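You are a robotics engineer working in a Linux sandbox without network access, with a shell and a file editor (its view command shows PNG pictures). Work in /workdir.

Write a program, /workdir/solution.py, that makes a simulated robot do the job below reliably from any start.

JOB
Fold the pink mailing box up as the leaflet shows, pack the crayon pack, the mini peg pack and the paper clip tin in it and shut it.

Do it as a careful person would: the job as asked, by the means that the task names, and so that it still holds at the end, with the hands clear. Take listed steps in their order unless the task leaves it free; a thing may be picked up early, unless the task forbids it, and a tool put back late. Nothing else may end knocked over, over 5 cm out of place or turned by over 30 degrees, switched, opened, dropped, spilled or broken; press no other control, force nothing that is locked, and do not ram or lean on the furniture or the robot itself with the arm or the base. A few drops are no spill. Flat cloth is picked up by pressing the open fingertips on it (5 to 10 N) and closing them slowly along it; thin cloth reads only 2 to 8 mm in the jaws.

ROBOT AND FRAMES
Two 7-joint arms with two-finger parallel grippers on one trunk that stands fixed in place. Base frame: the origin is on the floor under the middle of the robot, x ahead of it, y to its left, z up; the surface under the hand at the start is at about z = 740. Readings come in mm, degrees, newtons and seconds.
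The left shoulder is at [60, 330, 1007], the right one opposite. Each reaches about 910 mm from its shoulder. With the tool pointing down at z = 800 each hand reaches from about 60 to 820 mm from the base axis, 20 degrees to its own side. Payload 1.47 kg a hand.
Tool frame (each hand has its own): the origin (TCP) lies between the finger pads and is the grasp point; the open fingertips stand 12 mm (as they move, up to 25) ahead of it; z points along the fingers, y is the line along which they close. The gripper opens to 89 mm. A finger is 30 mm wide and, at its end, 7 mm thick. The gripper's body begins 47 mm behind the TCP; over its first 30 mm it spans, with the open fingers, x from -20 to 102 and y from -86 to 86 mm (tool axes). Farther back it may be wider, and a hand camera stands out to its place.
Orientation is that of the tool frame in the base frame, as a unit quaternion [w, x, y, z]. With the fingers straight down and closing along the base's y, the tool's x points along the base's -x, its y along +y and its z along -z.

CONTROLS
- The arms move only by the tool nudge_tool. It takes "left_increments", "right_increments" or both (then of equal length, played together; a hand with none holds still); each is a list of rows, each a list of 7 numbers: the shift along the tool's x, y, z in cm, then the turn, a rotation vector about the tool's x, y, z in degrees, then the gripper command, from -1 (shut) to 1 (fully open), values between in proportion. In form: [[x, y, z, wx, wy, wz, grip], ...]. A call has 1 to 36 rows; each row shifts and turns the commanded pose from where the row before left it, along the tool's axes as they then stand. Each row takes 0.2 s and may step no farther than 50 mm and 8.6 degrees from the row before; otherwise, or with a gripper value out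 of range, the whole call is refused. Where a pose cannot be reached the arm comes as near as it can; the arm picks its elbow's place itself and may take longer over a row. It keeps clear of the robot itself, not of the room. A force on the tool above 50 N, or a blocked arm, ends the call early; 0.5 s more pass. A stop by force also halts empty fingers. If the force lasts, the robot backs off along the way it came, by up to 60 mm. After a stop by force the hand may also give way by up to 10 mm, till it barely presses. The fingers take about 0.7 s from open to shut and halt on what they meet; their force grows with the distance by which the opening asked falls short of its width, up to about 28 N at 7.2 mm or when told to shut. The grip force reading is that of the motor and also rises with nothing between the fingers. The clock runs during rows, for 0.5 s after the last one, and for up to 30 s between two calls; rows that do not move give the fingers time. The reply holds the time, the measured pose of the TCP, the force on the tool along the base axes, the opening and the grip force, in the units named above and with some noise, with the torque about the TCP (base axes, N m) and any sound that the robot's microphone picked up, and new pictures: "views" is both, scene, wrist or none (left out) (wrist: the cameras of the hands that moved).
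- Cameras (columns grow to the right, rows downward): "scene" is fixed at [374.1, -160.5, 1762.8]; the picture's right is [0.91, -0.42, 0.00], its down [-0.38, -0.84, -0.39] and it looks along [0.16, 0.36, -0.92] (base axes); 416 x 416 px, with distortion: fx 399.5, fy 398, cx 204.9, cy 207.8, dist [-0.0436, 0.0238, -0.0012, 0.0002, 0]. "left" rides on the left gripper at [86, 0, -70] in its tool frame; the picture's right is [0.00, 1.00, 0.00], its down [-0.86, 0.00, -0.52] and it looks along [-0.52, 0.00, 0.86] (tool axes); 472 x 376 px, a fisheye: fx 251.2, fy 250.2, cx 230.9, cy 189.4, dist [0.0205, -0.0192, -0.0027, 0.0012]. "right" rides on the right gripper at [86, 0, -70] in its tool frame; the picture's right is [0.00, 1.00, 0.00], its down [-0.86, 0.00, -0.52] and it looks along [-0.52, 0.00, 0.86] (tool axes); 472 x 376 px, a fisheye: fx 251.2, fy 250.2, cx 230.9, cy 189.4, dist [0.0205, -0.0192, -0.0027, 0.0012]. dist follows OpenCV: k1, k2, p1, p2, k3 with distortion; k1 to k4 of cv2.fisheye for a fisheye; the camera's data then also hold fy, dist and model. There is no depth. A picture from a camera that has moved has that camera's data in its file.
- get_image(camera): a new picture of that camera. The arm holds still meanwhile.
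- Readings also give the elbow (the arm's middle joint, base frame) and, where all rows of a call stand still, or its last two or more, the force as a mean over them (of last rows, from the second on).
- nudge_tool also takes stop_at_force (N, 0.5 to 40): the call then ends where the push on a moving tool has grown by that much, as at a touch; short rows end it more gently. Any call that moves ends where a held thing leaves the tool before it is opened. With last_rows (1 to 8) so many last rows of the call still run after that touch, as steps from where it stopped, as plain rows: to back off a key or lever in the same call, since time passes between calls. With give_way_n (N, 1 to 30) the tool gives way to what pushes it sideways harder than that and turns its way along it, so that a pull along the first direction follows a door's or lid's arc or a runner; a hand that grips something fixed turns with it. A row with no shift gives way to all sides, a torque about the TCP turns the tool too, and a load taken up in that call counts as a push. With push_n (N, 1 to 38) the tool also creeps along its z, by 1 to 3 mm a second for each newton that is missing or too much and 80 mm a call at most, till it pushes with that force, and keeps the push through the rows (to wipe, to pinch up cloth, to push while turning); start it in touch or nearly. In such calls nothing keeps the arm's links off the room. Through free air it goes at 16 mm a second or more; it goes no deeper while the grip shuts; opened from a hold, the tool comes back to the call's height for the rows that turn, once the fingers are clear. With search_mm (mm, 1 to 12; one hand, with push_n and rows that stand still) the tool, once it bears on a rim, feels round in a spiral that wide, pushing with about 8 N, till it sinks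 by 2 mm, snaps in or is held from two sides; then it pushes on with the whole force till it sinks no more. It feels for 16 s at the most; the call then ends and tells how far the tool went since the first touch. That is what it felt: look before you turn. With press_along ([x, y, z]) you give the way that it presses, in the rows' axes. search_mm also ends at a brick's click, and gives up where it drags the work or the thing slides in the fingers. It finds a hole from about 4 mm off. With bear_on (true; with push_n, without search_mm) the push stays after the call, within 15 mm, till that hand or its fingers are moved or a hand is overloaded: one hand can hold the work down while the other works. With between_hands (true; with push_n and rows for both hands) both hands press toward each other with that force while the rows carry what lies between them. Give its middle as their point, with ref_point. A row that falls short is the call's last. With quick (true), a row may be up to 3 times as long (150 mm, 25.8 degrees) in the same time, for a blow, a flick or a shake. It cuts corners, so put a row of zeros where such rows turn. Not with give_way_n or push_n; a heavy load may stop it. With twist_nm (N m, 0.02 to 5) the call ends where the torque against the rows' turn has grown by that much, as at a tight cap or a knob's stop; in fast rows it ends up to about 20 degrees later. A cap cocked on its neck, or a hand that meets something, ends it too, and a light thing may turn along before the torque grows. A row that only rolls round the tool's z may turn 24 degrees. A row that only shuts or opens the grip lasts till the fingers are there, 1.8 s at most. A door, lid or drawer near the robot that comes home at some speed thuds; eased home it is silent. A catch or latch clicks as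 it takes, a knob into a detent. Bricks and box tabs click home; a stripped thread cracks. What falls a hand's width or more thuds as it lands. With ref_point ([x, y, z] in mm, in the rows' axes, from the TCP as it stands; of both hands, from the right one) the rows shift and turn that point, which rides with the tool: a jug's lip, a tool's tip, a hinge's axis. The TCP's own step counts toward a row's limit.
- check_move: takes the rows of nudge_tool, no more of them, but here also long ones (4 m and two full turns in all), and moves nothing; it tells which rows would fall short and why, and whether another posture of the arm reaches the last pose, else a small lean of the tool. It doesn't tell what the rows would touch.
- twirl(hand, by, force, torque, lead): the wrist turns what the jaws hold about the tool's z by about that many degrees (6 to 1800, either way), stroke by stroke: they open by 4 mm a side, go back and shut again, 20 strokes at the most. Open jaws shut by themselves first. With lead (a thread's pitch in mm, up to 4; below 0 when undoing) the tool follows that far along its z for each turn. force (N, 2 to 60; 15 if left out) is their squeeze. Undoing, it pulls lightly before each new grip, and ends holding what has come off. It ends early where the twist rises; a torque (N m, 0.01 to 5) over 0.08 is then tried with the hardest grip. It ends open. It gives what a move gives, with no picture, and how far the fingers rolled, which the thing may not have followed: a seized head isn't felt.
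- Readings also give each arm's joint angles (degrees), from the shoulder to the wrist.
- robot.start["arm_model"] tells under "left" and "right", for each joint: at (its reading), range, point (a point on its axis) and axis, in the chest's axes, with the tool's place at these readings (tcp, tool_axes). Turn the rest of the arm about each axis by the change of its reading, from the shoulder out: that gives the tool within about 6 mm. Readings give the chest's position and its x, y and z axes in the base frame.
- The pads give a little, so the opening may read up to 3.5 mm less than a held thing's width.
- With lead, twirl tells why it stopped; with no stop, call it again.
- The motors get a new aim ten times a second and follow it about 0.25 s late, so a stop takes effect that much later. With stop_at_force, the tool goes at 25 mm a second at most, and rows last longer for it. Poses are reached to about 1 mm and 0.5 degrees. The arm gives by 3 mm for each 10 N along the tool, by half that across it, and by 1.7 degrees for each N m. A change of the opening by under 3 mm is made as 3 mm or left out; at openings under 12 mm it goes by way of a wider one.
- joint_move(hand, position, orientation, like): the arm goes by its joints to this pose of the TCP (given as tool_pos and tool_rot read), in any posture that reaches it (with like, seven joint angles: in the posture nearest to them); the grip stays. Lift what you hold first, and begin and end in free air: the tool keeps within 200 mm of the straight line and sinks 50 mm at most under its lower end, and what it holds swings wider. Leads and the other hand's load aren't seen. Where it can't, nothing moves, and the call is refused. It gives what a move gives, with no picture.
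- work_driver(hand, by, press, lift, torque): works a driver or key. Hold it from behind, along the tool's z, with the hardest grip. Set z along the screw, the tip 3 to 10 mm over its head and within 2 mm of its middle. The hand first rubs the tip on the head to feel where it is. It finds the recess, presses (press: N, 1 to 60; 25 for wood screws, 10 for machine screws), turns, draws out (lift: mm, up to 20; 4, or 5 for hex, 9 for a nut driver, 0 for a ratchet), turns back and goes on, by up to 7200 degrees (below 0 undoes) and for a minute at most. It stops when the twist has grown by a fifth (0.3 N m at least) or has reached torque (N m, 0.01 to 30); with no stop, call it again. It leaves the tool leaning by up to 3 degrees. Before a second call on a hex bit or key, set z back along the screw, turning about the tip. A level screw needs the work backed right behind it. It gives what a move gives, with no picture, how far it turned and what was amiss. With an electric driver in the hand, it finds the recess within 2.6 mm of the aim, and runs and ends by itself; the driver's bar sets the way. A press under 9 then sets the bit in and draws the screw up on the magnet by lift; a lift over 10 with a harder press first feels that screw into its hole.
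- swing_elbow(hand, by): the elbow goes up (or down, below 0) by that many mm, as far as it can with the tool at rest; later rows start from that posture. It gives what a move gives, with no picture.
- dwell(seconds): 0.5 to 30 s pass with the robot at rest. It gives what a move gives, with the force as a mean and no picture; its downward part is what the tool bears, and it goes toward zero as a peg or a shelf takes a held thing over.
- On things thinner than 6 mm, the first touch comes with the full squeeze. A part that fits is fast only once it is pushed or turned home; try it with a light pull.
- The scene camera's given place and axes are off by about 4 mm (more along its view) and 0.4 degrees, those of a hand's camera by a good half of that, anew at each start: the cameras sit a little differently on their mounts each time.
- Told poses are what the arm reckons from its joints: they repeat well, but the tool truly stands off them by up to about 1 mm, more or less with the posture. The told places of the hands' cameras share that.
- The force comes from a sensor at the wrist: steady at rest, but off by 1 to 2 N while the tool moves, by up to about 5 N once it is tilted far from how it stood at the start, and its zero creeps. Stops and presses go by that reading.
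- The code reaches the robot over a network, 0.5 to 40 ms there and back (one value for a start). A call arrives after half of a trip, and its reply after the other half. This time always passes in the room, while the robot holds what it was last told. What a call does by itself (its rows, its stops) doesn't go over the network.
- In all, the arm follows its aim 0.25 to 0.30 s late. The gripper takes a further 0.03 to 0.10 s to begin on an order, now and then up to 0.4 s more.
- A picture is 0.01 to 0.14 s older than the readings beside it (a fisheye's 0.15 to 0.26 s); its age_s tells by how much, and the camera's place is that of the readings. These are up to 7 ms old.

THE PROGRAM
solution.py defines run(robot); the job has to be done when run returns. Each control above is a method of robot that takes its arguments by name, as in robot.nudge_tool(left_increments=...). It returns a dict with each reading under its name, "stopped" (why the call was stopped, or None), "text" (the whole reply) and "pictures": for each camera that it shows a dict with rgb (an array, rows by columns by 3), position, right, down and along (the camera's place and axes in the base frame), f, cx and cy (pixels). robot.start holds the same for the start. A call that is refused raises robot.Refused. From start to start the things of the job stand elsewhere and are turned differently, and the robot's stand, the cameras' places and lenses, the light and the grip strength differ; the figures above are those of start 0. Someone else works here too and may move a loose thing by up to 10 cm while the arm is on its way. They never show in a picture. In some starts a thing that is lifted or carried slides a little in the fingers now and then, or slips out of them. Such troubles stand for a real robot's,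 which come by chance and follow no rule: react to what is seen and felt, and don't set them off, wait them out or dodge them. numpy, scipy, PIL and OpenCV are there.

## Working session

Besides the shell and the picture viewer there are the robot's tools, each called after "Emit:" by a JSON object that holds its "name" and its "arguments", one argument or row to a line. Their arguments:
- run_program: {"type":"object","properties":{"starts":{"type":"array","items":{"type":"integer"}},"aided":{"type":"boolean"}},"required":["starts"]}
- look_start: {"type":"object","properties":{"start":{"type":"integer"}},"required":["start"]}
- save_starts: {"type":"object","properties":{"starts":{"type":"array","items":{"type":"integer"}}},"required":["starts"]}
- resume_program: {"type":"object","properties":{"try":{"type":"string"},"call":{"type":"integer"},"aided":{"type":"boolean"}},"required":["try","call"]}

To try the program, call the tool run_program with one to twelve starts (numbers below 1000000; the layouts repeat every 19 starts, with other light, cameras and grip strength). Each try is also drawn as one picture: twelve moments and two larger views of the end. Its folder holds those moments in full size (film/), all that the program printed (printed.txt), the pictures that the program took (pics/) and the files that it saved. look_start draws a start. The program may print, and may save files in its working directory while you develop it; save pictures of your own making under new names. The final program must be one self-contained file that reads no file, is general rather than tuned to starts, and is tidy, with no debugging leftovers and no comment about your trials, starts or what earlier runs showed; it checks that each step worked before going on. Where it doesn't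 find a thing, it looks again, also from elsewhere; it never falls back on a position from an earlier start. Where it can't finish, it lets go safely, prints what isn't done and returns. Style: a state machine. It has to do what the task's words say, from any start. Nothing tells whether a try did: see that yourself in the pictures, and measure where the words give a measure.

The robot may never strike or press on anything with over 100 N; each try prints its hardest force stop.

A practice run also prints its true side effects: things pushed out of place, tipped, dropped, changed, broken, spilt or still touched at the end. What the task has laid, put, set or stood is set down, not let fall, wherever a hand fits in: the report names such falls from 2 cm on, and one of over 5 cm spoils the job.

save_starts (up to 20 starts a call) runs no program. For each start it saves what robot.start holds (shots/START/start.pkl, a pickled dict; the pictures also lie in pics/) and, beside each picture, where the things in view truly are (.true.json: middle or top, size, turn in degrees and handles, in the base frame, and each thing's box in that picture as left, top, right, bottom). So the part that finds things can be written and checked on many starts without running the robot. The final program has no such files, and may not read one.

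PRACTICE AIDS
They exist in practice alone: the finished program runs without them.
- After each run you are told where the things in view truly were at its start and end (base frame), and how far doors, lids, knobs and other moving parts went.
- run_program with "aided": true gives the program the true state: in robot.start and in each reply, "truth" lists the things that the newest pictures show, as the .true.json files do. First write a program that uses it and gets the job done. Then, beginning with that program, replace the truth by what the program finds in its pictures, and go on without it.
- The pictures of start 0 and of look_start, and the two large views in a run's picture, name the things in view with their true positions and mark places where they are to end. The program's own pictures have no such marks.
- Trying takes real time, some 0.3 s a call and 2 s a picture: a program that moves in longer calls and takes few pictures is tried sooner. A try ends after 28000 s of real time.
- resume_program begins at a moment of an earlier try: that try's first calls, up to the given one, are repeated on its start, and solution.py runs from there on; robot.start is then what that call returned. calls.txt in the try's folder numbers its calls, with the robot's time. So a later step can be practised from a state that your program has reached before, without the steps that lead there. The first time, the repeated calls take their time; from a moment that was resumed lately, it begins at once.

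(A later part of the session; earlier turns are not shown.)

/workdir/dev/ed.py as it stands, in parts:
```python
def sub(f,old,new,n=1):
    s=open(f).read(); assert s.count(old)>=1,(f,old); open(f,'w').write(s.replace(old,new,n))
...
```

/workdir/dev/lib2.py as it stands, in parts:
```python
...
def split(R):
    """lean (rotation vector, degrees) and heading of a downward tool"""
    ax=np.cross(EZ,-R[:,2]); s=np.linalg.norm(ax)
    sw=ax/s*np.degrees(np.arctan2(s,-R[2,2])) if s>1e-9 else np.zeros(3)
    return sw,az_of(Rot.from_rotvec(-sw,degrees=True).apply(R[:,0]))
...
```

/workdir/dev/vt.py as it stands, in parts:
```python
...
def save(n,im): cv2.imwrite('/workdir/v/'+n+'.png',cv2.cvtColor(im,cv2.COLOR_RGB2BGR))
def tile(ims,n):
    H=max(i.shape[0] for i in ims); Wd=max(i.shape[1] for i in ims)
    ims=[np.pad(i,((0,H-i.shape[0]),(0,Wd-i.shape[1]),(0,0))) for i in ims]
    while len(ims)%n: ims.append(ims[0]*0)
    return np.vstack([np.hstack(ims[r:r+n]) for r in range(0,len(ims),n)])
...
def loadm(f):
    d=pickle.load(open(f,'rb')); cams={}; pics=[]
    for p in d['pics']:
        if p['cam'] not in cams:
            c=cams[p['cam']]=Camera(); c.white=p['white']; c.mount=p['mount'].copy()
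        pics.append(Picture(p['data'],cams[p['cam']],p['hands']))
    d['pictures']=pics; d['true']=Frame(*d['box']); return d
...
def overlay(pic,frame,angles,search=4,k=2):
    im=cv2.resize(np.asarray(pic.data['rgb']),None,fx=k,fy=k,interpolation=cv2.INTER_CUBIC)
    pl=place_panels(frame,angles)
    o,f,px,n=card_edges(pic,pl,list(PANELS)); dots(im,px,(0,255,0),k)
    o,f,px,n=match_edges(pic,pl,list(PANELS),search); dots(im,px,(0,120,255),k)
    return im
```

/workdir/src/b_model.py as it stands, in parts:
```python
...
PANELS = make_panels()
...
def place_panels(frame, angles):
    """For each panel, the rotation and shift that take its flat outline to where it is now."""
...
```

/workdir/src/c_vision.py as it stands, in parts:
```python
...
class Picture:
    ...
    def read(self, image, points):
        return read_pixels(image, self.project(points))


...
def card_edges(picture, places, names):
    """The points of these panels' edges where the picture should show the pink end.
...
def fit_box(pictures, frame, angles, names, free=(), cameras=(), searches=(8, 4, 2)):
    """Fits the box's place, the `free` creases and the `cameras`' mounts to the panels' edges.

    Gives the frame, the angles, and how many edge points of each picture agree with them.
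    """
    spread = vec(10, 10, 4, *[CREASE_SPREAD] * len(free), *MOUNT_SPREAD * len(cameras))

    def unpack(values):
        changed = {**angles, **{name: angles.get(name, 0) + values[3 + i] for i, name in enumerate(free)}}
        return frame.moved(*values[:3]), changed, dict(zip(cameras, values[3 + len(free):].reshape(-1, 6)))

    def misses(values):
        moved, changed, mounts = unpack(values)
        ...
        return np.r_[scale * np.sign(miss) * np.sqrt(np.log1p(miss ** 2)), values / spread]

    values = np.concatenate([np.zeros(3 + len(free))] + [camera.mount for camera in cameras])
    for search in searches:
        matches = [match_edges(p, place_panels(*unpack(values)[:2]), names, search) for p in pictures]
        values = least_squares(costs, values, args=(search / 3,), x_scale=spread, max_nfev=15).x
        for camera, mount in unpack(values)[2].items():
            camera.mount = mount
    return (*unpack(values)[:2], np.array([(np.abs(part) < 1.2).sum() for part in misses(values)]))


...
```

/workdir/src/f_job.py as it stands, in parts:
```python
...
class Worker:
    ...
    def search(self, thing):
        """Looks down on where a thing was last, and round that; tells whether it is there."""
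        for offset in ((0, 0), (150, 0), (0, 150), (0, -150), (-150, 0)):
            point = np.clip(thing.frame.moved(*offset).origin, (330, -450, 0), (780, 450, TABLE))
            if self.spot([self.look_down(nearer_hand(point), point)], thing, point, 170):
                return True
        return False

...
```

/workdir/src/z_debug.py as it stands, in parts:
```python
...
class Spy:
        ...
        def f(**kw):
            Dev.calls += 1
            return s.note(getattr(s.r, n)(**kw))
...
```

```bash
cd /workdir && sed -n 400,810p src/f_job.py
```

```text
TRIES, MOST_STATES = 6, 80
LOCKED = {side(1): 89, side(-1): 89, ear(1, 1): 90, ear(1, -1): 90, 'front wall': 90, 'wall top': 82, 'inner wall': 98}
# About where the creases spring back to when one of these tasks is broken off.
SPRUNG = {'roll_front': {'front wall': 52, 'wall top': 25, 'inner wall': 65},
          'pack': {'back wall': 33},
          'lower_lid': {'back wall': 60, 'lid': 45, 'flap': 52}}


class Job(Worker):
    """Each state is a method: it does one step, checks it, and names the state that follows."""

    task = 'survey'

    def survey(self):
        pictures = self.overview(VIEWS[0])
        for view in VIEWS[1:]:
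            pictures += self.overview(view)
            high = [picture for picture in pictures if picture.eye[2] > 1100]
            (leaflet, seen), (edge, sharp), box = find_leaflet(high), find_table_edge(high), find_box(pictures, {})
            if box and seen > 0.05 and sharp > 0.2 and all(self.spot(pictures, thing) for thing in self.things):
                self.box, self.leaflet, self.edge = box, leaflet, edge
                self.measure(pictures, searches=(14, 7, 3))
                return 'calibrate'
        raise Trouble('the blank, the leaflet or a thing to pack is not to be seen')

    def calibrate(self):
        """Learns how the cameras sit on the hands, from views of the blank with the wrists turned."""
        pictures = self.circle(FRONT_HAND) + self.circle(BACK_HAND)
        self.measure(pictures, (12, 6, 3, 2), list(self.arms.cameras.values()))
        return 'fold_first_side'

    def work_place(self):
        """Where the box is folded: with room for the fingers toward the table's edge and the leaflet."""
        nearest = max(self.edge.world((0, y, 0))[0] for y in (-250, 250)) + 160
        farthest = self.leaflet.world(LEAFLET_FOOTPRINT)[:, 0].min() - 185
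        return Frame(max(min(460, farthest), nearest), -40, WORK_ANGLE)

    def fold_first_side(self):
        if max(self.angles.get(side(sign), 0) for sign in (1, -1)) > 65:
            return 'drag_blank'
        fold, (point, rot) = plan_first_side(self.box, self.relief(10, self.box), self.edge)
        holder = OTHER[fold.hand]
        self.rest(fold.hand)
        self.travel(holder, *pressing(self.box, vec(*point) + 110 * EZ, rot), 89)
        self.measure([self.arms.look(hand) for hand in OTHER], searches=(12, 6, 3))
        self.hold(holder, point, rot)
        view = fold.hinge + 70 * fold.panel.out + 140 * EZ, downward(lean_and_roll(fold.steep)[1])
        self.travel(fold.hand, *self.box.pose(*view), 89)
        self.measure([self.arms.look(hand) for hand in OTHER])
        self.bend(fold, SIDE_BEND, 6)
        self.measure(self.circle(holder), (12, 6, 3))
        self.need(fold.name, 65)
        return 'drag_blank'

    def drag_blank(self):
        arms, goal = self.arms, self.work_place()
        sign = max((1, -1), key=lambda s: self.angles.get(side(s), 0))
        there = length(self.box.origin - goal.origin) < 12 and abs(wrap(self.box.angle - goal.angle)) < 5
        hand, roll, frames, count = plan_drag(self.box, goal, sign, self.leaflet, self.things, self.edge)
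        for thing in self.things:
            gaps = [blank_distance(frame.local(thing.frame.world(thing.top))).min() for frame in frames]
            if gaps[-1] < 22 or (not there and min(gaps) < min(10, gaps[0] - 1)):
                self.put_aside(thing, frames)
                return 'drag_blank'
        if there:
            return 'fold_sides'

        def pinch(frame, y=HALF_WIDTH, z=PINCH_HEIGHT):
            return frame.pose((0, sign * y, z), downward(roll), (0, 0, tip(0)))

        self.rest(OTHER[hand])
        self.travel(hand, *pinch(self.box, 30, 130), 89)
        self.measure([arms.look(each) for each in OTHER])
        if self.angles[side(sign)] < 55:
            return 'fold_first_side'
        self.travel(hand, *pinch(self.box, HALF_WIDTH + 8), 50)
        arms.move(hand, [(*pinch(self.box), 0)])
        if not 1 < arms.grip(hand, 0) < 7:
            self.unsure.add(side(sign))
            raise Trouble('the side is not between the fingers')
        arms.arrive(hand, [pinch(frame) for frame in frames[1:count]], step=18, angle=5)
        arms.grip(hand, 44)
        self.box = frames[count - 1]
        self.locate(range(-30, 31, 3))
        return 'drag_blank'

    def fold_sides(self):
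        for sign in (1, -1):
            if self.angles.get(side(sign), 0) < 72:
                self.hold(BACK_HAND, (-35, -25 * sign, CARD), downward(180, 180, 18))
                self.inspect(FRONT_HAND, 130)
                self.bend(Fold(FRONT_HAND, side(sign), 30, 0), SIDE_BEND, 6)
                self.inspect(FRONT_HAND, 130)
                self.need(side(sign), 70)
        return 'fold_front_ears'

    def fold_ears(self, end):
        hand = FRONT_HAND if end > 0 else BACK_HAND
        self.hold(OTHER[hand], (-34 * end, 0, CARD), downward(OWN_ROLL[OTHER[hand]], 90 + 90 * end, 20))
        self.inspect(hand, 130 * end)
        for sign in (1, -1):
            if self.angles.get(ear(end, sign), 0) < 72:
                self.bend_ear(end, sign, EAR_BEND[end])
                self.inspect(hand, 130 * end)
                self.need(ear(end, sign), 70)

    def fold_front_ears(self):
        self.fold_ears(1)
        return 'fold_back_ears'

    def fold_back_ears(self):
        self.fold_ears(-1)
        return 'raise_front'

    def hold_from_behind(self):
        self.hold(BACK_HAND, (-34, 0, CARD), downward(180, 180, 25))
        self.inspect(FRONT_HAND, 130)

    def raise_front(self):
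        """Stands the sides upright, then lifts the front wall by the inner wall's edge."""
        arms, hand = self.arms, FRONT_HAND
        self.hold_from_behind()
        for sign in (1, -1):
            outside, upright, off = (self.box.pose((0, sign * y, 36), downward(0), (0, 0, tip(0))) for y in (128, 98, 110))
            self.travel(hand, *outside, 0)
            arms.move(hand, [upright, STILL, off], step=6)
            self.angles[side(sign)] = 79
        self.inspect(hand, 130)
        fold, wall = Fold(hand, 'inner wall', 0, 90), PANELS['front wall']
        self.expect({'front wall': 46})
        self.scoop(fold, 58, 13)

        def lifting(front, inner):
            ray = wall.ray(front + inner)
            edge = wall.hinge + 60 * wall.ray(front) + 50.5 * ray + CARD / 2 * wall.ray(front + inner - 90)
            return fold.at(self.box, edge + 16 * (fold.slanted[:, 2] if front + inner < 66 else -ray))

        way = [lifting(0, 30), lifting(8, 38), lifting(16, 45)] + [lifting(a, 50) for a in steps(16, 88, 9)]
        arms.move(hand, way, step=8)
        arms.wait(3)
        away = [fold.at(self.box, vec(135, 0, z)) for z in (100, 125)]
        arms.move(hand, [lifting(angle, 50) for angle in (70, 55, 40)] + away, step=12)
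        self.angles.update({'wall top': 3, 'inner wall': 20})
        self.inspect(hand, 150, 190)
        self.need('front wall', 30)
        return 'roll_front'

    def press_back_ears(self):
        """Draws both sides upright by their back ears; that lowers the front ears out of the way."""
        stages = [(-65, 85, 89), *np.linspace((-65, 66, 89), (-60, 41, 62), 10)]
        poses = [(*self.box.pose((x, 0, z), downward(180, 180, 10), (0, 0, tip(width))), width) for x, z, width in stages]
        self.unload(BACK_HAND)
        self.arms.move(BACK_HAND, [self.box.pose((-40, 0, 85), downward(180, 180, 25), (0, 0, tip(0))), *poses[:2]])
        self.arms.move(BACK_HAND, poses[2:] + [STILL] * 2)

    def roll_front(self):
        """Rolls the inner wall over the ears and pinches the double wall."""
        arms, hand, wall = self.arms, FRONT_HAND, PANELS['front wall']

        def straddling(point, lean, width):
            rot = downward(90, 0, lean)
            return *self.box.pose((point[0], 28, point[2]), rot, fingertip(rot, width, -EX)), width

        def rolling(angle, off=0):
            """A fingertip gives way to a push on its back, so the hand leans to take the card on its pad."""
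            hinge = vec(np.interp(angle, (120, 200), (65, 62)), 0, np.interp(angle, (120, 200), (62, 59)))
            point = hinge + np.interp(angle, (120, 200), (41, 38)) * wall.ray(angle) + CARD / 2 * wall.ray(angle - 90)
            lean, outer = np.interp(angle, (130, 190, 240), (50, 22, 0)), np.interp(angle, (180, 200), (76, 70.5))
            return straddling(point + off * EX, lean, max(13, (outer - point[0]) / cos(lean)))

        if BACK_HAND not in self.holds:
            self.hold_from_behind()
        if self.angles['inner wall'] < 45:
            way = [straddling(wall.hinge + 97 * wall.ray(angle), 50, 50) for angle in range(38, 91, 13)]
            way += [rolling(angle) for angle in (125, 135, 145)]
        else:
            way = [rolling(155, 55)]
        self.travel(hand, *way[0])
        arms.move(hand, way + [rolling(angle) for angle in range(155, 186, 10)], step=8)
        self.press_back_ears()
        for angle in range(200, 271, 10):
            arms.move(hand, [rolling(angle)] * 2, step=4)
            for _ in range(6):
                if arms.force(hand)[2] > 22:
                    arms.wait(1)
        if arms.width(hand) > 24:
            raise Trouble('the inner wall does not go down')
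        arms.move(hand, [self.box.pose((EAR_HINGE, 28, 20), downward(90, 90, 20), (0, 0, tip(0)))], angle=5)
        arms.grip(hand, 8)
        return 'lock_front'

    def lock_front(self):
        """Presses on the top of the pinched wall till its tabs click into the bottom."""
        arms, hand = self.arms, BACK_HAND
        top, rot = self.box.pose((63, -42, 62), downward(180, -150, 22), (0, 0, tip(0)))
        arms.shift(hand, 45 * EZ, step=10)
        arms.arrive(hand, [(*self.box.pose((-40, -20, 85), downward(180, 180, 25), (0, 0, tip(0))), 0), STILL, STILL,
                           (top + 12 * EZ, rot)])
        arms.move(hand, [(top - 10 * EZ, rot)], step=3, stop_at_force=3)
        heard = ''
        for force in (12, 20, 28, 36, 38):
            if heard.count('click') < 2:
                arms.push(hand, [STILL] * 5, force, -EZ, bear_on=True)
                heard += arms.reply['text']
            if heard.count('click') < 2:
                arms.move(FRONT_HAND, [(arms.aim[FRONT_HAND][0] - 3.5 * EZ, None), STILL, STILL], step=2)
                heard += arms.reply['text']
        arms.move(hand, [(top + 35 * EZ, rot)], step=10)
        arms.arrive(hand, [(self.box.world((-50, -40, 135)), rot)])
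        arms.grip(FRONT_HAND, 40)
        self.angles.update(LOCKED)
        self.expect({'front wall': 90})
        self.look_round()
        self.need('front wall', 75)
        self.angles.update(LOCKED)
        self.locked = set(LOCKED)
        return 'fold_wings'

    def fold_wings(self):
        """Folds the lid's wings a little past upright, so that they clear the sides, and its flap."""
        self.hold(FRONT_HAND, (-145, 0, CARD), downward(0, 0, 18))
        self.inspect(BACK_HAND, -250, 110)
        for sign, top in product((1, -1), (161, 168)):
            if self.angles.get(wing(sign), 0) < 90:
                self.bend(Fold(BACK_HAND, wing(sign), -203, 180), top, 6)
                self.inspect(BACK_HAND, -250, 110)
        if self.angles.get('flap', 0) < 35:
            self.bend(Fold(BACK_HAND, 'flap', 0, 90), 92, 0.5)
            self.inspect(BACK_HAND, -210)
        for name, least in (('flap', 30), (wing(1), 87), (wing(-1), 87)):
            self.need(name, least)
        return 'raise_back'

    def hold_front_wall(self):
        self.hold(FRONT_HAND, (54, 0, RIM - 1.5), downward(90, 0, 55), 18)
        self.measure([self.arms.look(hand) for hand in OTHER])

    def raise_back(self):
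        """Lifts the lid by its flap till the back wall stands, so that its crease stays open."""
        arms, hand, wall = self.arms, BACK_HAND, PANELS['back wall']
        self.hold_front_wall()
        self.unsure.update(ear(-1, sign) for sign in (1, -1))
        self.inspect(hand, -130)
        for sign in (1, -1):
            if self.angles[ear(-1, sign)] < 87:
                self.bend_ear(-1, sign, 148)
        self.inspect(hand, -290)

        def pose(angle):
            rot = downward(90, 0, np.interp(angle, (0, 88), (-30, 42)))
            return self.box.pose(wall.hinge + (WALL + LID) * wall.ray(angle), rot, (0, 0, 47))

        position, rot = pose(0)
        edge = self.middle_of_edge('flap') - tip(32) * rot[:, 2]
        self.travel(hand, edge - 15 * rot[:, 2], rot, 32)
        arms.move(hand, [(edge + 6 * rot[:, 2], rot), (position, rot)], step=8)
        if not 1 < arms.grip(hand, 0) < 7:
            raise Trouble('the flap is not between the fingers')
        self.expect({'back wall': 45})
        arms.move(hand, [pose(angle) for angle in steps(0, 88, 8)], step=20)
        arms.wait(2)
        arms.move(hand, [pose(angle) for angle in steps(88, 50, 10)], step=20)
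        arms.grip(hand, 40)
        arms.shift(hand, -50 * arms.aim[hand][1][:, 2])
        self.look_round()
        self.need('back wall', 30)
        return 'pack'

    def pack(self):
        """Sets the things side by side in the box; the widest grip, on the crayon pack, comes first."""
        thing = next((thing for thing in self.things if not thing.packed), None)
        if thing is None:
            return 'lower_lid'
        if thing.fallen:
            self.unsure.add('back wall')
            self.look_round()
            self.close_look(nearer_hand(thing.frame.origin), thing)
        spots = self.box.local(thing.frame.world(thing.top))[:, :2]
        if (spots > FLOOR_LOW).all() and (spots < FLOOR_HIGH).all() and thing.raised < THING_HEIGHT + 2:
            thing.packed = True
        elif thing.wedged:
            self.put_aside(thing)
        else:
            grasp = self.pick_up(thing)
            if grasp:
                berth = self.berth(thing, (90 if thing.round else thing.rolls[0]) - grasp.roll)
                self.carry(grasp, berth, RIM + SLIDE)
                self.set_down(grasp, berth, CARD)
        return 'pack'

    def over_lid(self, gape):
        """The back hand's pose with one finger behind the back wall and the other on the lid."""
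        x = -70 + 70 * cos(40)
        z = 55 + CARD / 2 / cos(gape) + (x + HALF_DEPTH) * np.tan(np.radians(gape))
        return self.box.pose((x, 0, z), downward(90, 180, 40), (0, 35, tip(70)))

    def lower_lid(self):
        """Stands the back wall up and brings the lid down till it gapes a little."""
        arms, wall, slanted = self.arms, PANELS['back wall'], downward(90, 180, 40)
        self.look_round()
        if self.angles['back wall'] < 22:
            return 'raise_back'
        self.hold_front_wall()

        def pushing(point, width):
            return *self.box.pose(point, slanted, (0, width / 2 + 6.2, tip(width))), width

        def raising(angle):
            edge = wall.hinge + (WALL + LID) * wall.ray(angle) + CARD / 2 * wall.ray(angle - 90)
            return pushing(edge + 20 * (slanted[:, 2] if angle < 50 else -wall.ray(angle)), 0)

        def lowering(angle, radius, width):
            return pushing(LID_HINGE + radius * wall.ray(90 + angle) + CARD / 2 * wall.ray(angle), width)

        first = min(self.angles['back wall'], 50) - 15
        self.travel(BACK_HAND, *pushing(wall.hinge + 200 * wall.ray(first), 0))
        arms.move(BACK_HAND, [raising(angle) for angle in [first, *steps(first, 90, 10)]], step=20)
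        stages = (8, 95, 0), (16, 85, 0), (22, 75, 20), (28, 70, 45), (33, 66, 70)
        arms.move(BACK_HAND, [lowering(*stage) for stage in stages] + [STILL] * 2, step=10)
        way = [lowering(angle, radius, 70) for angle, radius in ((40, 66), (46, 64), (52, 62), (58, 60))]
        if arms.move(BACK_HAND, way, step=4, stop_at_force=7):
            raise Trouble('the wings do not go into the box')
        self.angles.update({'back wall': 90, 'lid': 58})
        return 'tuck_flap'

    def tuck_flap(self):
        """Bends the flap in over the front wall while the other hand lowers the lid."""
        arms, gape = self.arms, 26
        crease = LID_HINGE + LID * vec(cos(gape), 0, sin(gape))

        def tucking(angle, off=0):
            edge = crease + FLAP * vec(cos(angle), 0, -sin(angle)) + CARD / 2 * vec(sin(angle), 0, cos(angle))
            return self.box.pose((edge[0] + off, 0, max(59, edge[2] - 9)), downward(0), (-15, 0, tip(40)))

        self.unload(FRONT_HAND, 24)
        arms.shift(FRONT_HAND, self.box.axes @ vec(70, 0, 10))
        arms.move(BACK_HAND, [self.over_lid(30), self.over_lid(gape)], step=6)
        self.inspect(FRONT_HAND, 135, searches=(12, 6, 3))
        arms.move(FRONT_HAND, [(*tucking(10, 40), 40)])
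        for depth in (53, 49, 45):
            arms.move(BACK_HAND, [self.over_lid(gape)], step=3)
            tucked = np.degrees(np.arccos((depth - CARD / 2 - crease[0]) / FLAP))
            if depth == 53:
                arms.move(FRONT_HAND, [tucking(10, 12), tucking(10)], step=20)
                arms.move(FRONT_HAND, [tucking(angle) for angle in steps(10, tucked - 8, 8)], step=5)
            arms.move(FRONT_HAND, [tucking(tucked), STILL], step=5)
            arms.move(BACK_HAND, [self.over_lid(angle) for angle in (22, 18, 14)] + [STILL], step=3)
            if arms.force(BACK_HAND)[2] < 9:
                arms.shift(FRONT_HAND, self.box.axes @ vec(40, 0, 3), step=10)
                return 'press_lid'
        raise Trouble('the flap does not go in behind the front wall')

    def press_lid(self):
        arms = self.arms
        arms.move(BACK_HAND, [self.over_lid(gape) for gape in (8, 3)], step=3)
        arms.shift(BACK_HAND, -6 * EZ, step=2, stop_at_force=15)
        arms.wait(8)
        arms.shift(BACK_HAND, self.box.axes @ vec(-2, 0, 12), step=2)
        arms.shift(BACK_HAND, self.box.axes @ vec(-20, 0, 70), step=10)
        self.angles.update(dict.fromkeys(family('back wall') + [ear(-1, 1), ear(-1, -1)], 90))
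        from_front, from_side = self.look_round()
        above_rim = self.box.world(grid(np.arange(-55, 51, 5), [-78], RIM + 13))
        if (from_side.read(from_side.colour(pink), above_rim) > 0.15).mean() > 0.15:
            raise Trouble('the lid stays ajar')
        if find_label(from_front, self.things[0], self.box.origin, 90)[0] > THING_SEEN:
            raise Trouble('the lid has sprung open')
        return 'finish'

    def finish(self):
        for hand in OTHER:
            self.rest(hand)
        print('The box is folded, packed and shut.')

    def recover(self):
        """Frees the hands, looks where everything is now, and goes back to the step that failed."""
        self.let_go()
        if self.task in SPRUNG:
            self.angles.update(SPRUNG[self.task])
            self.unsure = set(SPRUNG[self.task]) - {'wall top', 'inner wall'}
        doubtful = set(self.unsure)
        if self.task == 'survey':
            self.box = None
        else:
            self.locate(range(-180, 180, 3) if self.task in ('fold_first_side', 'drag_blank') else range(-45, 46, 3))
        self.unsure = doubtful
        return self.task


def run(robot):
    job, state, failures = Job(robot), 'survey', Counter()
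    for _ in range(MOST_STATES):
        job.task = state if state in TASKS else job.task
        try:
            state = getattr(job, state)()
        except (Trouble, robot.Refused) as trouble:
            print('Could not %s: %s.' % (TASKS[job.task], trouble))
            state, stage = 'recover', (job.task, sum(thing.packed for thing in job.things))
            failures[stage] += 1
            if failures[stage] == TRIES:
                break
        if state is None:
            return
    with suppress(Trouble, robot.Refused):
        job.let_go()
    print('Not done: %s.' % ', '.join(list(TASKS.values())[list(TASKS).index(job.task):]))
```

```bash
cd /workdir && cat dev/mv.py && cat dev/ed.py && cat src/z_debug.py && cat dev/ls.sh
```

```text
exec(open('/workdir/dev/vt.py').read())
from multiprocessing import Pool
def one(f):
    d=loadm(f); P=d['pictures']; rng=np.random.default_rng(abs(hash(f[-14:]))%1000); out=[]
    ang={n:v for n,v in d['angles'].items() if abs(v)>3 or n in d['before'][1]}
    S=d['args'][0][0] if d['args'][0] else d['args'][1].get('searches',(8,4,2))
    for k in range(3):
        r=0 if k==0 else rng.uniform(10,40) if k==1 else rng.uniform(40,100)
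        fr=d['true'].moved(*(r*heading(rng.uniform(0,360)))[:2], 0 if k==0 else rng.uniform(-8,8))
        b,a,n=fit_box(P,fr,ang,PANELS,sorted(set(ang)-d['locked']),(),S)
        ex=np.array([len(card_edges(p,place_panels(b,a),PANELS)[0]) for p in P]); e=err(b,d['true'])
        out.append((r,max(length(e[:2]),2*abs(e[2])),n.sum(),n.sum()/max(ex.sum(),1)))
    return f.split('runs/')[1][:-4],d['state'],np.array(out)
if __name__=='__main__':
    fs=sorted(sum([glob.glob('/workdir/runs/'+p+'/m*.pkl') for p in sys.argv[1].split(',')],[]))
    R=Pool(2).map(one,fs); pickle.dump(R,open('/tmp/mv.pkl','wb')); np.set_printoptions(precision=2)
    for st in dict.fromkeys(r[1] for r in R):
        A=np.array([r[2] for r in R if r[1]==st]); g=A[:,0]; w=A[:,1:].reshape(-1,4); w=w[w[:,1]>7]
        print('%-16s n=%3d good: cnt min %3d share min %.2f med %.2f | wrong %3d: >=30 %3d share'%(st,len(A),g[:,2].min(),g[:,3].min(),np.median(g[:,3]),len(w),(w[:,2]>=30).sum()), np.percentile(w[:,3],[50,90,100]) if len(w) else '')
def sub(f,old,new,n=1):
    s=open(f).read(); assert s.count(old)>=1,(f,old); open(f,'w').write(s.replace(old,new,n))
def between(f,a,b,new):
    s=open(f).read(); i=s.index(a); j=s.index(b,i) if b else len(s); open(f,'w').write(s[:i]+new+s[j:])
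A,B,V,D,P,J,Z=['/workdir/src/%s.py'%n for n in ('a_head','b_model','c_vision','d_arms','e_plan','f_job','z_debug')]


# ======== development harness (not part of the final program)
import pickle, time, traceback
np.set_printoptions(precision=1, suppress=True, linewidth=200)
TN = {'right side': side(1), 'left side': side(-1), 'right front ear': ear(1, 1), 'left front ear': ear(1, -1), 'right back ear': ear(-1, 1),
      'left back ear': ear(-1, -1), 'right lid wing': wing(1), 'left lid wing': wing(-1), 'lid flap': 'flap', 'lid': 'lid', 'back wall': 'back wall',
      'front wall': 'front wall', 'wall top': 'wall top', 'inner wall': 'inner wall'}
def ab(n): return ''.join(w[0] for w in n.split()).upper() + (n[-2] if n[-1] == '1' else '')
class Dev:
    joints = {}; truth = {}; fresh = set(); calls = 0; dumps = 0; job = None; log = None; clock = 0; state = ''; asked = []
def say(*a, loud=False):
    line = ' '.join(str(x) for x in (Dev.calls, *a))
    open('log.txt', 'a').write(line + '\n')
    if loud: print(line)
class Spy:
    def __init__(s, r):
        s.r = r; s.start = r.start; s.Refused = r.Refused; s.note(r.start)
    def note(s, rep):
        Dev.clock = rep.get('clock', Dev.clock)
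        if rep.get('truth'):
            Dev.fresh = set()
            for t in rep['truth']:
                n = t['name'].replace('pink mailing box ', ''); Dev.truth[n] = t; Dev.fresh.add(n)
        for h in OTHER:
            if h + '_joint angles' in rep:
                j = vec(*rep[h + '_joint angles']); old = Dev.joints.get(h)
                if JOINTS and (old is None or np.abs(j - old)[:6].max() > JOINTS):
                    Dev.joints[h] = j; say('      J', h[0], j.astype(int), 'tcp', vec(*rep[h + '_tool_pos']).astype(int), 'elbow', vec(*rep[h + '_elbow']).astype(int))
        for l in rep['text'].split('\n'):
            if 'heard' in l: say('   ', l[:80])
        if rep.get('stopped') and 'as was asked' not in rep['stopped']: say('    STOP', rep['stopped'][:70], *(('|', *[x for h in OTHER for x in (h[0], Dev.job.box.local(vec(*rep[h + '_tool_pos'])).astype(int), (vec(*rep[h + '_contact_force']) @ Dev.job.box.axes).astype(int), rep[h + '_width'])]) if 'left the tool' not in rep['stopped'] and Dev.job.box else ()))
        return rep
    def __getattr__(s, n):
        def f(**kw):
            Dev.calls += 1
            return s.note(getattr(s.r, n)(**kw))
        return f
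def true_box():
    T = Dev.truth; t = T['pink mailing box']; c = vec(*t['centre'][:2]); th = t['yaw'] - 90
    ref = {'right side': (0, 86.5), 'left side': (0, -86.5), 'back wall': (-66.5, 0), 'front wall': (66.5, 0)}
    if abs(T.get('back wall', {}).get('now', 9)) < 1.5:
        ref['lid'] = (-120, 0)
        if abs(T.get('lid', {}).get('now', 9)) < 1.5: ref['lid flap'] = (-242, 0)
    P = [(ref[n], T[n]['pivot'][:2]) for n in ref if n in Dev.fresh] + [((0, 0), c)]
    if len(P) >= 3:
        A = np.array([p[0] for p in P], float); Q = np.array([p[1] for p in P], float); a = A - A.mean(0); q = Q - Q.mean(0)
        th = np.degrees(np.arctan2((a[:, 0] * q[:, 1] - a[:, 1] * q[:, 0]).sum(), (a * q).sum()))
        c = Q.mean(0) - turn(th * EZ)[:2, :2] @ A.mean(0)
    return Frame(*c, th), {TN[n]: T[n]['now'] for n in TN if n in T}
def tangles(): return ' '.join('%s=%.0f' % (ab(n), a) for n, a in true_box()[1].items() if abs(a) > 1.5)
def pack_pic(p):
    return dict(data={k: (np.asarray(v) if k == 'rgb' else v) for k, v in p.data.items()}, hands=p.hands, mount=p.camera.mount.copy(), white=p.camera.white, cam=id(p.camera))
_pi = Picture.__init__
def _pinit(s, data, camera, hands):
    _pi(s, data, camera, hands); s.hands = hands
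Picture.__init__ = _pinit
_measure = Worker.measure
def measure(s, pictures, *a, **kw):
    changed = set(s.unsure)
    before = (*s.box.origin[:2], s.box.angle), dict(s.angles); pics = [pack_pic(p) for p in pictures]; err = None
    try: _measure(s, pictures, *a, **kw)
    except Trouble as e: err = e
    Dev.dumps += 1
    if 'pink mailing box' in Dev.truth:
        tb, ta = true_box()
        if DUMP: pickle.dump(dict(pics=pics, locked=set(s.locked), before=before, changed=changed, args=(a[:1], {k: v for k, v in kw.items() if k != 'cameras'}), state=Dev.state, box=(*tb.origin[:2], tb.angle), angles=ta), open('m%02d.pkl' % Dev.dumps, 'wb'))
        e = np.r_[tb.local(s.box.origin)[:2], wrap(s.box.angle - tb.angle)]
        bad = ['%s %.0f/%.0f' % (ab(n), s.angles.get(n, 0), v) for n, v in ta.items() if abs(s.angles.get(n, 0) - v) > 4 or n in changed]
        say(' m%02d' % Dev.dumps, 'err', e, 'moved', Frame(*before[0]).local(tb.origin)[:2], '%.1f' % wrap(tb.angle - before[0][2]), *bad, err or '')
        if CHEAT:
            s.box = tb; s.unsure = set(); s.angles = {n: v for n, v in ta.items() if abs(v) > 3 or n in s.angles}; return
    else:
        if DUMP: pickle.dump(dict(pics=pics, locked=set(s.locked), before=before, changed=changed, args=(a[:1], {k: v for k, v in kw.items() if k != 'cameras'}), state=Dev.state, box=(*s.box.origin[:2], s.box.angle), angles=dict(s.angles)), open('m%02d.pkl' % Dev.dumps, 'wb'))
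        say(' m%02d' % Dev.dumps, s.box.origin[:2], '%.1f' % s.box.angle, *['%s=%.0f' % (ab(n), v) for n, v in s.angles.items()], err or '')
    if err: raise err
Worker.measure = measure
_spot = Worker.spot
def spot(s, pictures, thing, around=(550, 0), span=640):
    Dev.asked = []; before = thing.frame; floor = thing.floor
    r = _spot(s, pictures, thing, around, span); t = Dev.truth.get(thing.name) if thing.name in Dev.fresh or span > 200 else None
    if DUMP and span < 200: pickle.dump(dict(pics=[pack_pic(p) for p in pictures], thing=thing.name, around=around, span=span, floor=floor, fallen=thing.fallen, truth=t), open('t%03d.pkl' % Dev.calls, 'wb'))
    if span < 200 or thing.fallen or not r:
        sc = {}
        for n, x in Dev.asked: sc[n] = max(sc.get(n, -9), x)
        box = s.box or Frame(0, 0, 0)
        say('  look' if span < 200 else '  far', thing.name[:6], *['%s %.2f' % x for x in sc.items()], 'miss %.0f' % length(thing.frame.origin - before.origin) if r and before else 'NOT SEEN', 'up %.0f%s' % (thing.raised, 'W' * int(thing.wedged)) if thing.fallen else '',
            *(('err', thing.frame.origin[:2] - t['centre'][:2], 0 if thing.round else round(wrap(thing.frame.angle - t['yaw'], 180)), 'in box', box.local(vec(*t['centre'])), 'tilt', t['tilt']) if t and thing.frame else ('at', thing.frame and box.local(thing.frame.origin)[:2])))
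    return r
Worker.spot = spot
def spy_finder(name):
    f = globals()[name]
    def g(*a):
        r = f(*a); Dev.asked.append((name[5:], r[0])); return r
    globals()[name] = g
for _n in ('find_label', 'find_disc', 'find_patch'): spy_finder(_n)
_scoop = Worker.scoop
def scoop(s, fold, *a):
    p = s.arms.push; first = []
    def push(hand, *b, **k):
        p(hand, *b, **k)
        if not first: first.append(1); say('  scoop', ab(fold.name), '%.1f' % ((fold.beside(s.box)[0] - s.arms.pose(hand)[0]) @ s.box.axes @ fold.panel.ray(0)))
    s.arms.push = push
    try: _scoop(s, fold, *a)
    finally: del s.arms.push
Worker.scoop = scoop
_move = Arms.move
def move(s, hand, way, step=48, angle=8.4, **kw):
    tr = s.divide(hand, way, step, angle); o = OTHER[hand]; B = (*s.pose(o), s.width(o))
    near = [x for x in tr[::3] + tr[-1:] if length(x[0] - B[0]) < 200]
    if near and GAPS:
        g = min(hand_gap(x, B) for x in near)
        if g < 8: say('    GAP', hand, round(g))
    r = _move(s, hand, way, step, angle, **kw)
    off = length(s.pose(hand)[0] - tr[-1][0])
    if VERBOSE or (off > 22 and not r and 'push_n' not in kw) or (off > 6 and not r and 'push_n' not in kw and (length(s.force(hand)) > 8 or reach_left(hand, *tr[-1][:2]) < 30)) or (length(s.force(hand)) > 20 and 'push_n' not in kw):
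        b = Dev.job.box or Frame(0, 0, 0)
        say('    ', hand[0], b.local(s.pose(hand)[0]), 'off %.0f' % off, 'F', s.force(hand) @ b.axes, 'w', s.width(hand), tangles() if VERBOSE and 'pink mailing box' in Dev.truth else '')
        if off > 6 and not r and "push_n" not in kw and length(s.force(hand)) < 8 and (off > 20 or reach_left(hand, *tr[-1][:2]) < 30): say('       ', [int(x) for x in s.reply[hand + '_joint angles']], 'reach %.0f' % reach_left(hand, *tr[-1][:2]), s.reply['text'].split('clock')[0][:500].replace('\n', ' '))
    return r
Arms.move = move
def save_state(job):
    d = dict(box=job.box and (*job.box.origin[:2], job.box.angle), leaflet=job.leaflet and (*job.leaflet.origin[:2], job.leaflet.angle), edge=job.edge and (*job.edge.origin[:2], job.edge.angle),
             angles=job.angles, holds=job.holds, things=[(t.frame and (*t.frame.origin[:2], t.frame.angle), t.floor) for t in job.things], packed=[t.packed for t in job.things], task=job.task, unsure=sorted(job.unsure), locked=sorted(job.locked),
             cams={h: (c.mount.tolist(), None if c.white is None else c.white.tolist()) for h, c in job.arms.cameras.items()},
             widths={h: job.arms.aim[h][2] for h in OTHER}, state=Dev.state, calls=Dev.calls, truth=Dev.truth)
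    pickle.dump(d, open('s%03d.pkl' % Dev.calls, 'wb'))
def load_state(job, d):
    job.box, job.leaflet, job.edge = (Frame(*d[k]) if d[k] else None for k in ('box', 'leaflet', 'edge')); job.angles = d['angles']; job.holds = d['holds']
    for t, (f, fl) in zip(job.things, d['things']): t.frame, t.floor = f and Frame(*f), fl
    for t, p in zip(job.things, d.get('packed', ())): t.packed = p
    job.task = d.get('task', d['state']); job.unsure = set(d.get('unsure', ())); job.locked = set(d.get('locked', ()))
    for h, (m, w) in d['cams'].items():
        job.arms.cameras[h].mount = np.array(m); job.arms.cameras[h].white = w and np.array(w, np.float32); job.arms.aim[h] = (*job.arms.aim[h][:2], d['widths'][h])
    Dev.calls = d['calls']; Dev.truth = {**d['truth'], **Dev.truth}
class Halt(Exception): pass
def wrap_state(name):
    f = getattr(Job, name)
    def g(s):
        if RESUME and Dev.job is None:
            Dev.job = s; load_state(s, RESUME); return RESUME['state']
        Dev.job = s; Dev.state = name
        if name == STOP_AT: raise Halt
        if DUMP: save_state(s)
        say('==', name, 't=%d' % Dev.clock, tangles() if 'pink mailing box' in Dev.truth else '')
        try: return f(s)
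        except Trouble as e:
            say('TROUBLE', name, e)
            if HALT_ON_TROUBLE: raise Halt
            raise
    setattr(Job, name, g)
for _n in STATES: wrap_state(_n)
_run = run
def run(robot):
    try: _run(Spy(robot))
    except Halt: pass
    say('END', Dev.state, 't=%d' % Dev.clock, tangles() if 'pink mailing box' in Dev.truth else '', loud=True)
#!/bin/bash
# one summary per start: troubles, stops, gaps, bad measurements, clicks
for d in /workdir/runs/$1*; do echo "## ${d##*/} $(tail -1 $d/log.txt | cut -c1-22) clicks@$(grep -i click $d/log.txt | awk '{printf "%s,",$1}')"; grep -E 'TROUBLE|STOP|GAP|NOT SEEN|miss [1-9][0-9]' $d/log.txt | grep -v 'left the tool;.*zzz' | sed -E 's/ +/ /g' | cut -c1-120 | head -${2:-6}; done
```

```bash
cd /workdir && cat dev/vt.py | head -40; ls runs | tail -30; grep -h ' m[0-9][0-9] err' runs/0[5-7]*/log.txt | awk '{print}' | python3 -c "
import sys,re
n=0
for l in sys.stdin:
    m=re.search(r'moved \[\s*(\S+)\s+(\S+)\s*\]',l)
    if m and (abs(float(m[1]))>15 or abs(float(m[2]))>15): print(l[:130].rstrip()); n+=1
print(n)" | tail -12
```

```text
import glob,json,time,pickle,sys,os
for f in ('a_head','b_model','c_vision','d_arms','e_plan','f_job'): exec(open('/workdir/src/%s.py'%f).read())
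np.set_printoptions(precision=1,suppress=True,linewidth=200)
def loadd(f):
    p=json.load(open(f[:-4]+'.json')); p['rgb']=cv2.cvtColor(cv2.imread(f),cv2.COLOR_BGR2RGB); return p
def save(n,im): cv2.imwrite('/workdir/v/'+n+'.png',cv2.cvtColor(im,cv2.COLOR_RGB2BGR))
def tile(ims,n):
    H=max(i.shape[0] for i in ims); Wd=max(i.shape[1] for i in ims)
    ims=[np.pad(i,((0,H-i.shape[0]),(0,Wd-i.shape[1]),(0,0))) for i in ims]
    while len(ims)%n: ims.append(ims[0]*0)
    return np.vstack([np.hstack(ims[r:r+n]) for r in range(0,len(ims),n)])
def mkpic(f,cam,w=89):
    d=loadd(f); r,dn,al=(np.array(d[k]) for k in ('right','down','along'))
    z=-0.5195*dn+0.8545*al; z/=length(z); x=np.cross(r,z); R=np.array([x,r,z]).T
    return Picture(d,cam,[(np.array(d['position'])-R@vec(86,0,-70),R,w)])
def truth_frame(T):
    t=T['pink mailing box']; c=vec(*t['centre'][:2])
    ref={'right side':(0,86.5),'left side':(0,-86.5),'back wall':(-66.5,0),'front wall':(66.5,0),'lid':(-120,0),'lid flap':(-242,0),'wall top':(120,0),'inner wall':(126.5,0)}
    P=[(ref[n],T[n]['pivot'][:2]) for n in ref if n in T]+[((0,0),c)]
    A=np.array([p[0] for p in P],float); Q=np.array([p[1] for p in P],float); a=A-A.mean(0); q=Q-Q.mean(0)
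    th=np.degrees(np.arctan2((a[:,0]*q[:,1]-a[:,1]*q[:,0]).sum(),(a*q).sum()))
    c=Q.mean(0)-turn(th*EZ)[:2,:2]@A.mean(0); return Frame(*c,th)
def err(f,t): return np.r_[t.local(f.origin)[:2],wrap(f.angle-t.angle)]
def dots(im,px,col,k=1):
    for p in px: cv2.circle(im,(int((p[0]+.5)*k),int((p[1]+.5)*k)),1,col,-1)
def loadm(f):
    d=pickle.load(open(f,'rb')); cams={}; pics=[]
    for p in d['pics']:
        if p['cam'] not in cams:
            c=cams[p['cam']]=Camera(); c.white=p['white']; c.mount=p['mount'].copy()
        pics.append(Picture(p['data'],cams[p['cam']],p['hands']))
    d['pictures']=pics; d['true']=Frame(*d['box']); return d
def ab(n): return ''.join(w[0] for w in n.split()).upper() + (n[-2] if n[-1] == '1' else '')
def overlay(pic,frame,angles,search=4,k=2):
    im=cv2.resize(np.asarray(pic.data['rgb']),None,fx=k,fy=k,interpolation=cv2.INTER_CUBIC)
    pl=place_panels(frame,angles)
    o,f,px,n=card_edges(pic,pl,list(PANELS)); dots(im,px,(0,255,0),k)
    o,f,px,n=match_edges(pic,pl,list(PANELS),search); dots(im,px,(0,120,255),k)
    return im
066_start6
066_start7
067_start11
067_start12
067_start13
067_start14
067_start15
067_start16
067_start17
067_start18
067_start9
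068_start12
069_start12
070_start27
070_start32
070_start44
071_start12
072_start12
073_start12
074_start12
075_start12
076_start12
077_start12
078_start20
078_start21
078_start22
078_start23
078_start24
078_start32
079_start23
361  m31 err [-77.4   0.3   1.2] moved [77.4 -1.9] -1.2 BE- 104/100 L 58/22 BW 90/68 the box is not where it was
750  m30 err [ 29.1 -49.7  18.2] moved [-12.1  56.3] -18.2 BE+ 90/97 BW 29/5 WT 82/74 IW 98/105 the box is not where it was
781  m33 err [ 0.6 47.7  0.4] moved [ -5.  -53.9] 2.1 BE- 96/90 WT 82/74 IW 98/105
797  m34 err [-11.8 107.5  -1.9] moved [  15.4 -107. ] 1.9 BE+ 96/92 BE- 96/90 WT 82/74 IW 98/105 the box is not where it was
831  m37 err [ 23.4 -84.3   1.5] moved [-21.3  84.9] -1.5 WT 82/74 IW 98/105 the box is not where it was
862  m40 err [-0.5 51.6  0.5] moved [  3.1 -55.4] 2.4 WT 82/74 IW 98/105
905  m43 err [ 23.9 -90.1   1.5] moved [-21.6  90.7] -1.5 WT 82/74 IW 98/105 the box is not where it was
457  m11 err [12.3 83.8 -3.3] moved [ -7.4 -84.4] 3.3 F 34/43 BW 5/1 the box is not where it was
491  m14 err [  3.8 -71.5   2.8] moved [-0.3 71.6] -2.8 BW 1/2 the box is not where it was
9
```

```bash
cd /workdir && python3 - <<'E'
exec(open('dev/ed.py').read())
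sub(V,"    Gives the frame, the angles, and how many edge points of each picture agree with them.\n","    Gives the frame, the angles, and the share of the edge points in view that agree with them.\n")
sub(V,"    return (*unpack(values)[:2], np.array([(np.abs(part) < 1.2).sum() for part in misses(values)]))\n",
"""    frame, angles, _ = unpack(values)
    in_view = sum(len(card_edges(picture, place_panels(frame, angles), names)[0]) for picture in pictures)
    return frame, angles, agreeing / max(in_view, 100)
""")
sub(V,"    frame, angles, _ = unpack(values)\n","    agreeing = (np.abs(np.concatenate(misses(values))) < 1.2).sum()\n    frame, angles, _ = unpack(values)\n")
E
sed -n '/^def fit_box/,/^def crease/p' src/c_vision.py | tail -16
cat > dev/sh.py <<'E'
exec(open('/workdir/dev/vt.py').read())
from multiprocessing import Pool
def one(f):
    d=loadm(f); P=d['pictures']
    ang={n:v for n,v in d['angles'].items() if abs(v)>3 or n in d['before'][1]}
    S=d['args'][0][0] if d['args'][0] else d['args'][1].get('searches',(8,4,2))
    cams=list({id(p.camera):p.camera for p in P}.values()) if d['state']=='calibrate' else ()
    b,a,n=fit_box(P,d['true'],ang,PANELS,sorted(set(ang)-d['locked']),cams,S)
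    ex=sum(len(card_edges(p,place_panels(b,a),PANELS)[0]) for p in P)
    return f.split('runs/')[1][:-4],d['state'],n,ex
if __name__=='__main__':
    fs=sorted(sum([glob.glob('/workdir/runs/'+p+'/m*.pkl') for p in sys.argv[1].split(',')],[]))
    R=Pool(2).map(one,fs)
    for st in dict.fromkeys(r[1] for r in R):
        A=sorted([r for r in R if r[1]==st],key=lambda r:r[2])
        print('%-16s n=%3d med %.2f'%(st,len(A),A[len(A)//2][2]),'minex',min(r[3] for r in A),*['%s %.2f/%d'%(r[0],r[2],r[3]) for r in A[:3]])
E
time python3 dev/sh.py '078*,070*,067*'
```

```text
        miss = np.concatenate(misses(values)) / scale
        return np.r_[scale * np.sign(miss) * np.sqrt(np.log1p(miss ** 2)), values / spread]

    values = np.concatenate([np.zeros(3 + len(free))] + [camera.mount for camera in cameras])
    for search in searches:
        matches = [match_edges(p, place_panels(*unpack(values)[:2]), names, search) for p in pictures]
        values = least_squares(costs, values, args=(search / 3,), x_scale=spread, max_nfev=15).x
        for camera, mount in unpack(values)[2].items():
            camera.mount = mount
    agreeing = (np.abs(np.concatenate(misses(values))) < 1.2).sum()
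    frame, angles, _ = unpack(values)
    in_view = sum(len(card_edges(picture, place_panels(frame, angles), names)[0]) for picture in pictures)
    return frame, angles, agreeing / max(in_view, 100)


def crease_angle(pictures, frame, angles, name, most):
survey           n= 15 med 0.35 minex 632 067_start13/m01 0.23/775 078_start20/m01 0.24/752 078_start24/m01 0.25/801
calibrate        n= 15 med 0.58 minex 1079 067_start13/m02 0.52/1162 067_start11/m02 0.55/1143 067_start12/m02 0.56/1110
fold_first_side  n= 45 med 0.59 minex 219 067_start13/m04 0.18/284 067_start13/m03 0.22/314 078_start20/m04 0.27/271
drag_blank       n= 30 med 0.59 minex 156 067_start13/m07 0.26/441 067_start13/m06 0.32/271 078_start20/m06 0.38/226
fold_sides       n= 28 med 0.50 minex 100 078_start24/m08 0.38/152 067_start17/m09 0.40/110 067_start17/m08 0.41/158
fold_front_ears  n= 42 med 0.53 minex 95 078_start24/m11 0.41/113 078_start21/m10 0.43/103 078_start20/m10 0.43/102
fold_back_ears   n= 42 med 0.42 minex 168 067_start9/m15 0.31/183 067_start17/m15 0.32/180 067_start14/m14 0.32/176
raise_front      n= 43 med 0.54 minex 126 078_start23/m16 0.38/138 078_start24/m17 0.39/138 067_start17/m17 0.41/143
lock_front       n= 14 med 0.69 minex 299 078_start21/m19 0.54/308 067_start9/m19 0.55/333 067_start18/m19 0.60/310
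fold_wings       n= 58 med 0.45 minex 96 067_start9/m21 0.30/115 078_start32/m21 0.33/116 067_start18/m21 0.33/114
raise_back       n= 59 med 0.66 minex 119 067_start18/m26 0.51/184 067_start9/m25 0.53/217 067_start18/m24 0.55/152
lower_lid        n= 28 med 0.70 minex 114 067_start9/m29 0.57/132 078_start24/m29 0.60/118 078_start20/m28 0.60/242
tuck_flap        n= 14 med 0.71 minex 89 067_start9/m30 0.32/95 067_start11/m30 0.47/104 078_start21/m37 0.54/89
press_lid        n= 14 med 0.68 minex 129 078_start21/m38 0.51/136 067_start17/m31 0.55/129 067_start9/m31 0.58/142
recover          n=  8 med 0.30 minex 231 067_start13/m09 0.24/441 067_start13/m08 0.26/441 067_start13/m10 0.27/442
real	2m21.333s
user	4m34.872s
sys	0m1.399s
```

```bash
cd /workdir && grep -E ' m0[1-9]|TROUBLE' runs/067_start13/log.txt | cut -c1-120 | head -14; python3 - <<'E'
exec(open('/workdir/dev/vt.py').read())
d=loadm('/workdir/runs/067_start13/m04.pkl')
ang={n:v for n,v in d['angles'].items() if abs(v)>3}
save('a',tile([overlay(p,d['true'],ang,4,2) for p in d['pictures']],2))
E
```

```text
12  m01 err [-0.5 -2.9  0.7] moved [0.6 1.9] -1.5 
26  m02 err [-0.6  0.1  0.2] moved [0.6 2.9] -0.7 
30  m03 err [-0.2 -0.9  0.2] moved [ 0.6 -0.1] -0.2 
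38  m04 err [-1.1 -0.9  0.1] moved [2.1 1.5] -0.1 
58  m05 err [-0.8  0.2  0.2] moved [-0.1  0.4] 0.9 S+ 81/80 
62  m06 err [0.  0.1 0.4] moved [ 0.8 -0.2] -0.2 
76  m07 err [-3.3  0.6  0.3] moved [ 2.3 -0.9] 0.0 
79 TROUBLE fold_sides the left hand does not get there
89  m08 err [-2.9  0.5  0.4] moved [ 2.3 -1.2] -0.3 
92 TROUBLE fold_sides the left hand does not get there
102  m09 err [-3.4  1.1  0.2] moved [ 2.3 -1.3] -0.4 
105 TROUBLE fold_sides the left hand does not get there
118 TROUBLE fold_sides the left hand does not get there
131 TROUBLE fold_sides the left hand does not get there
```

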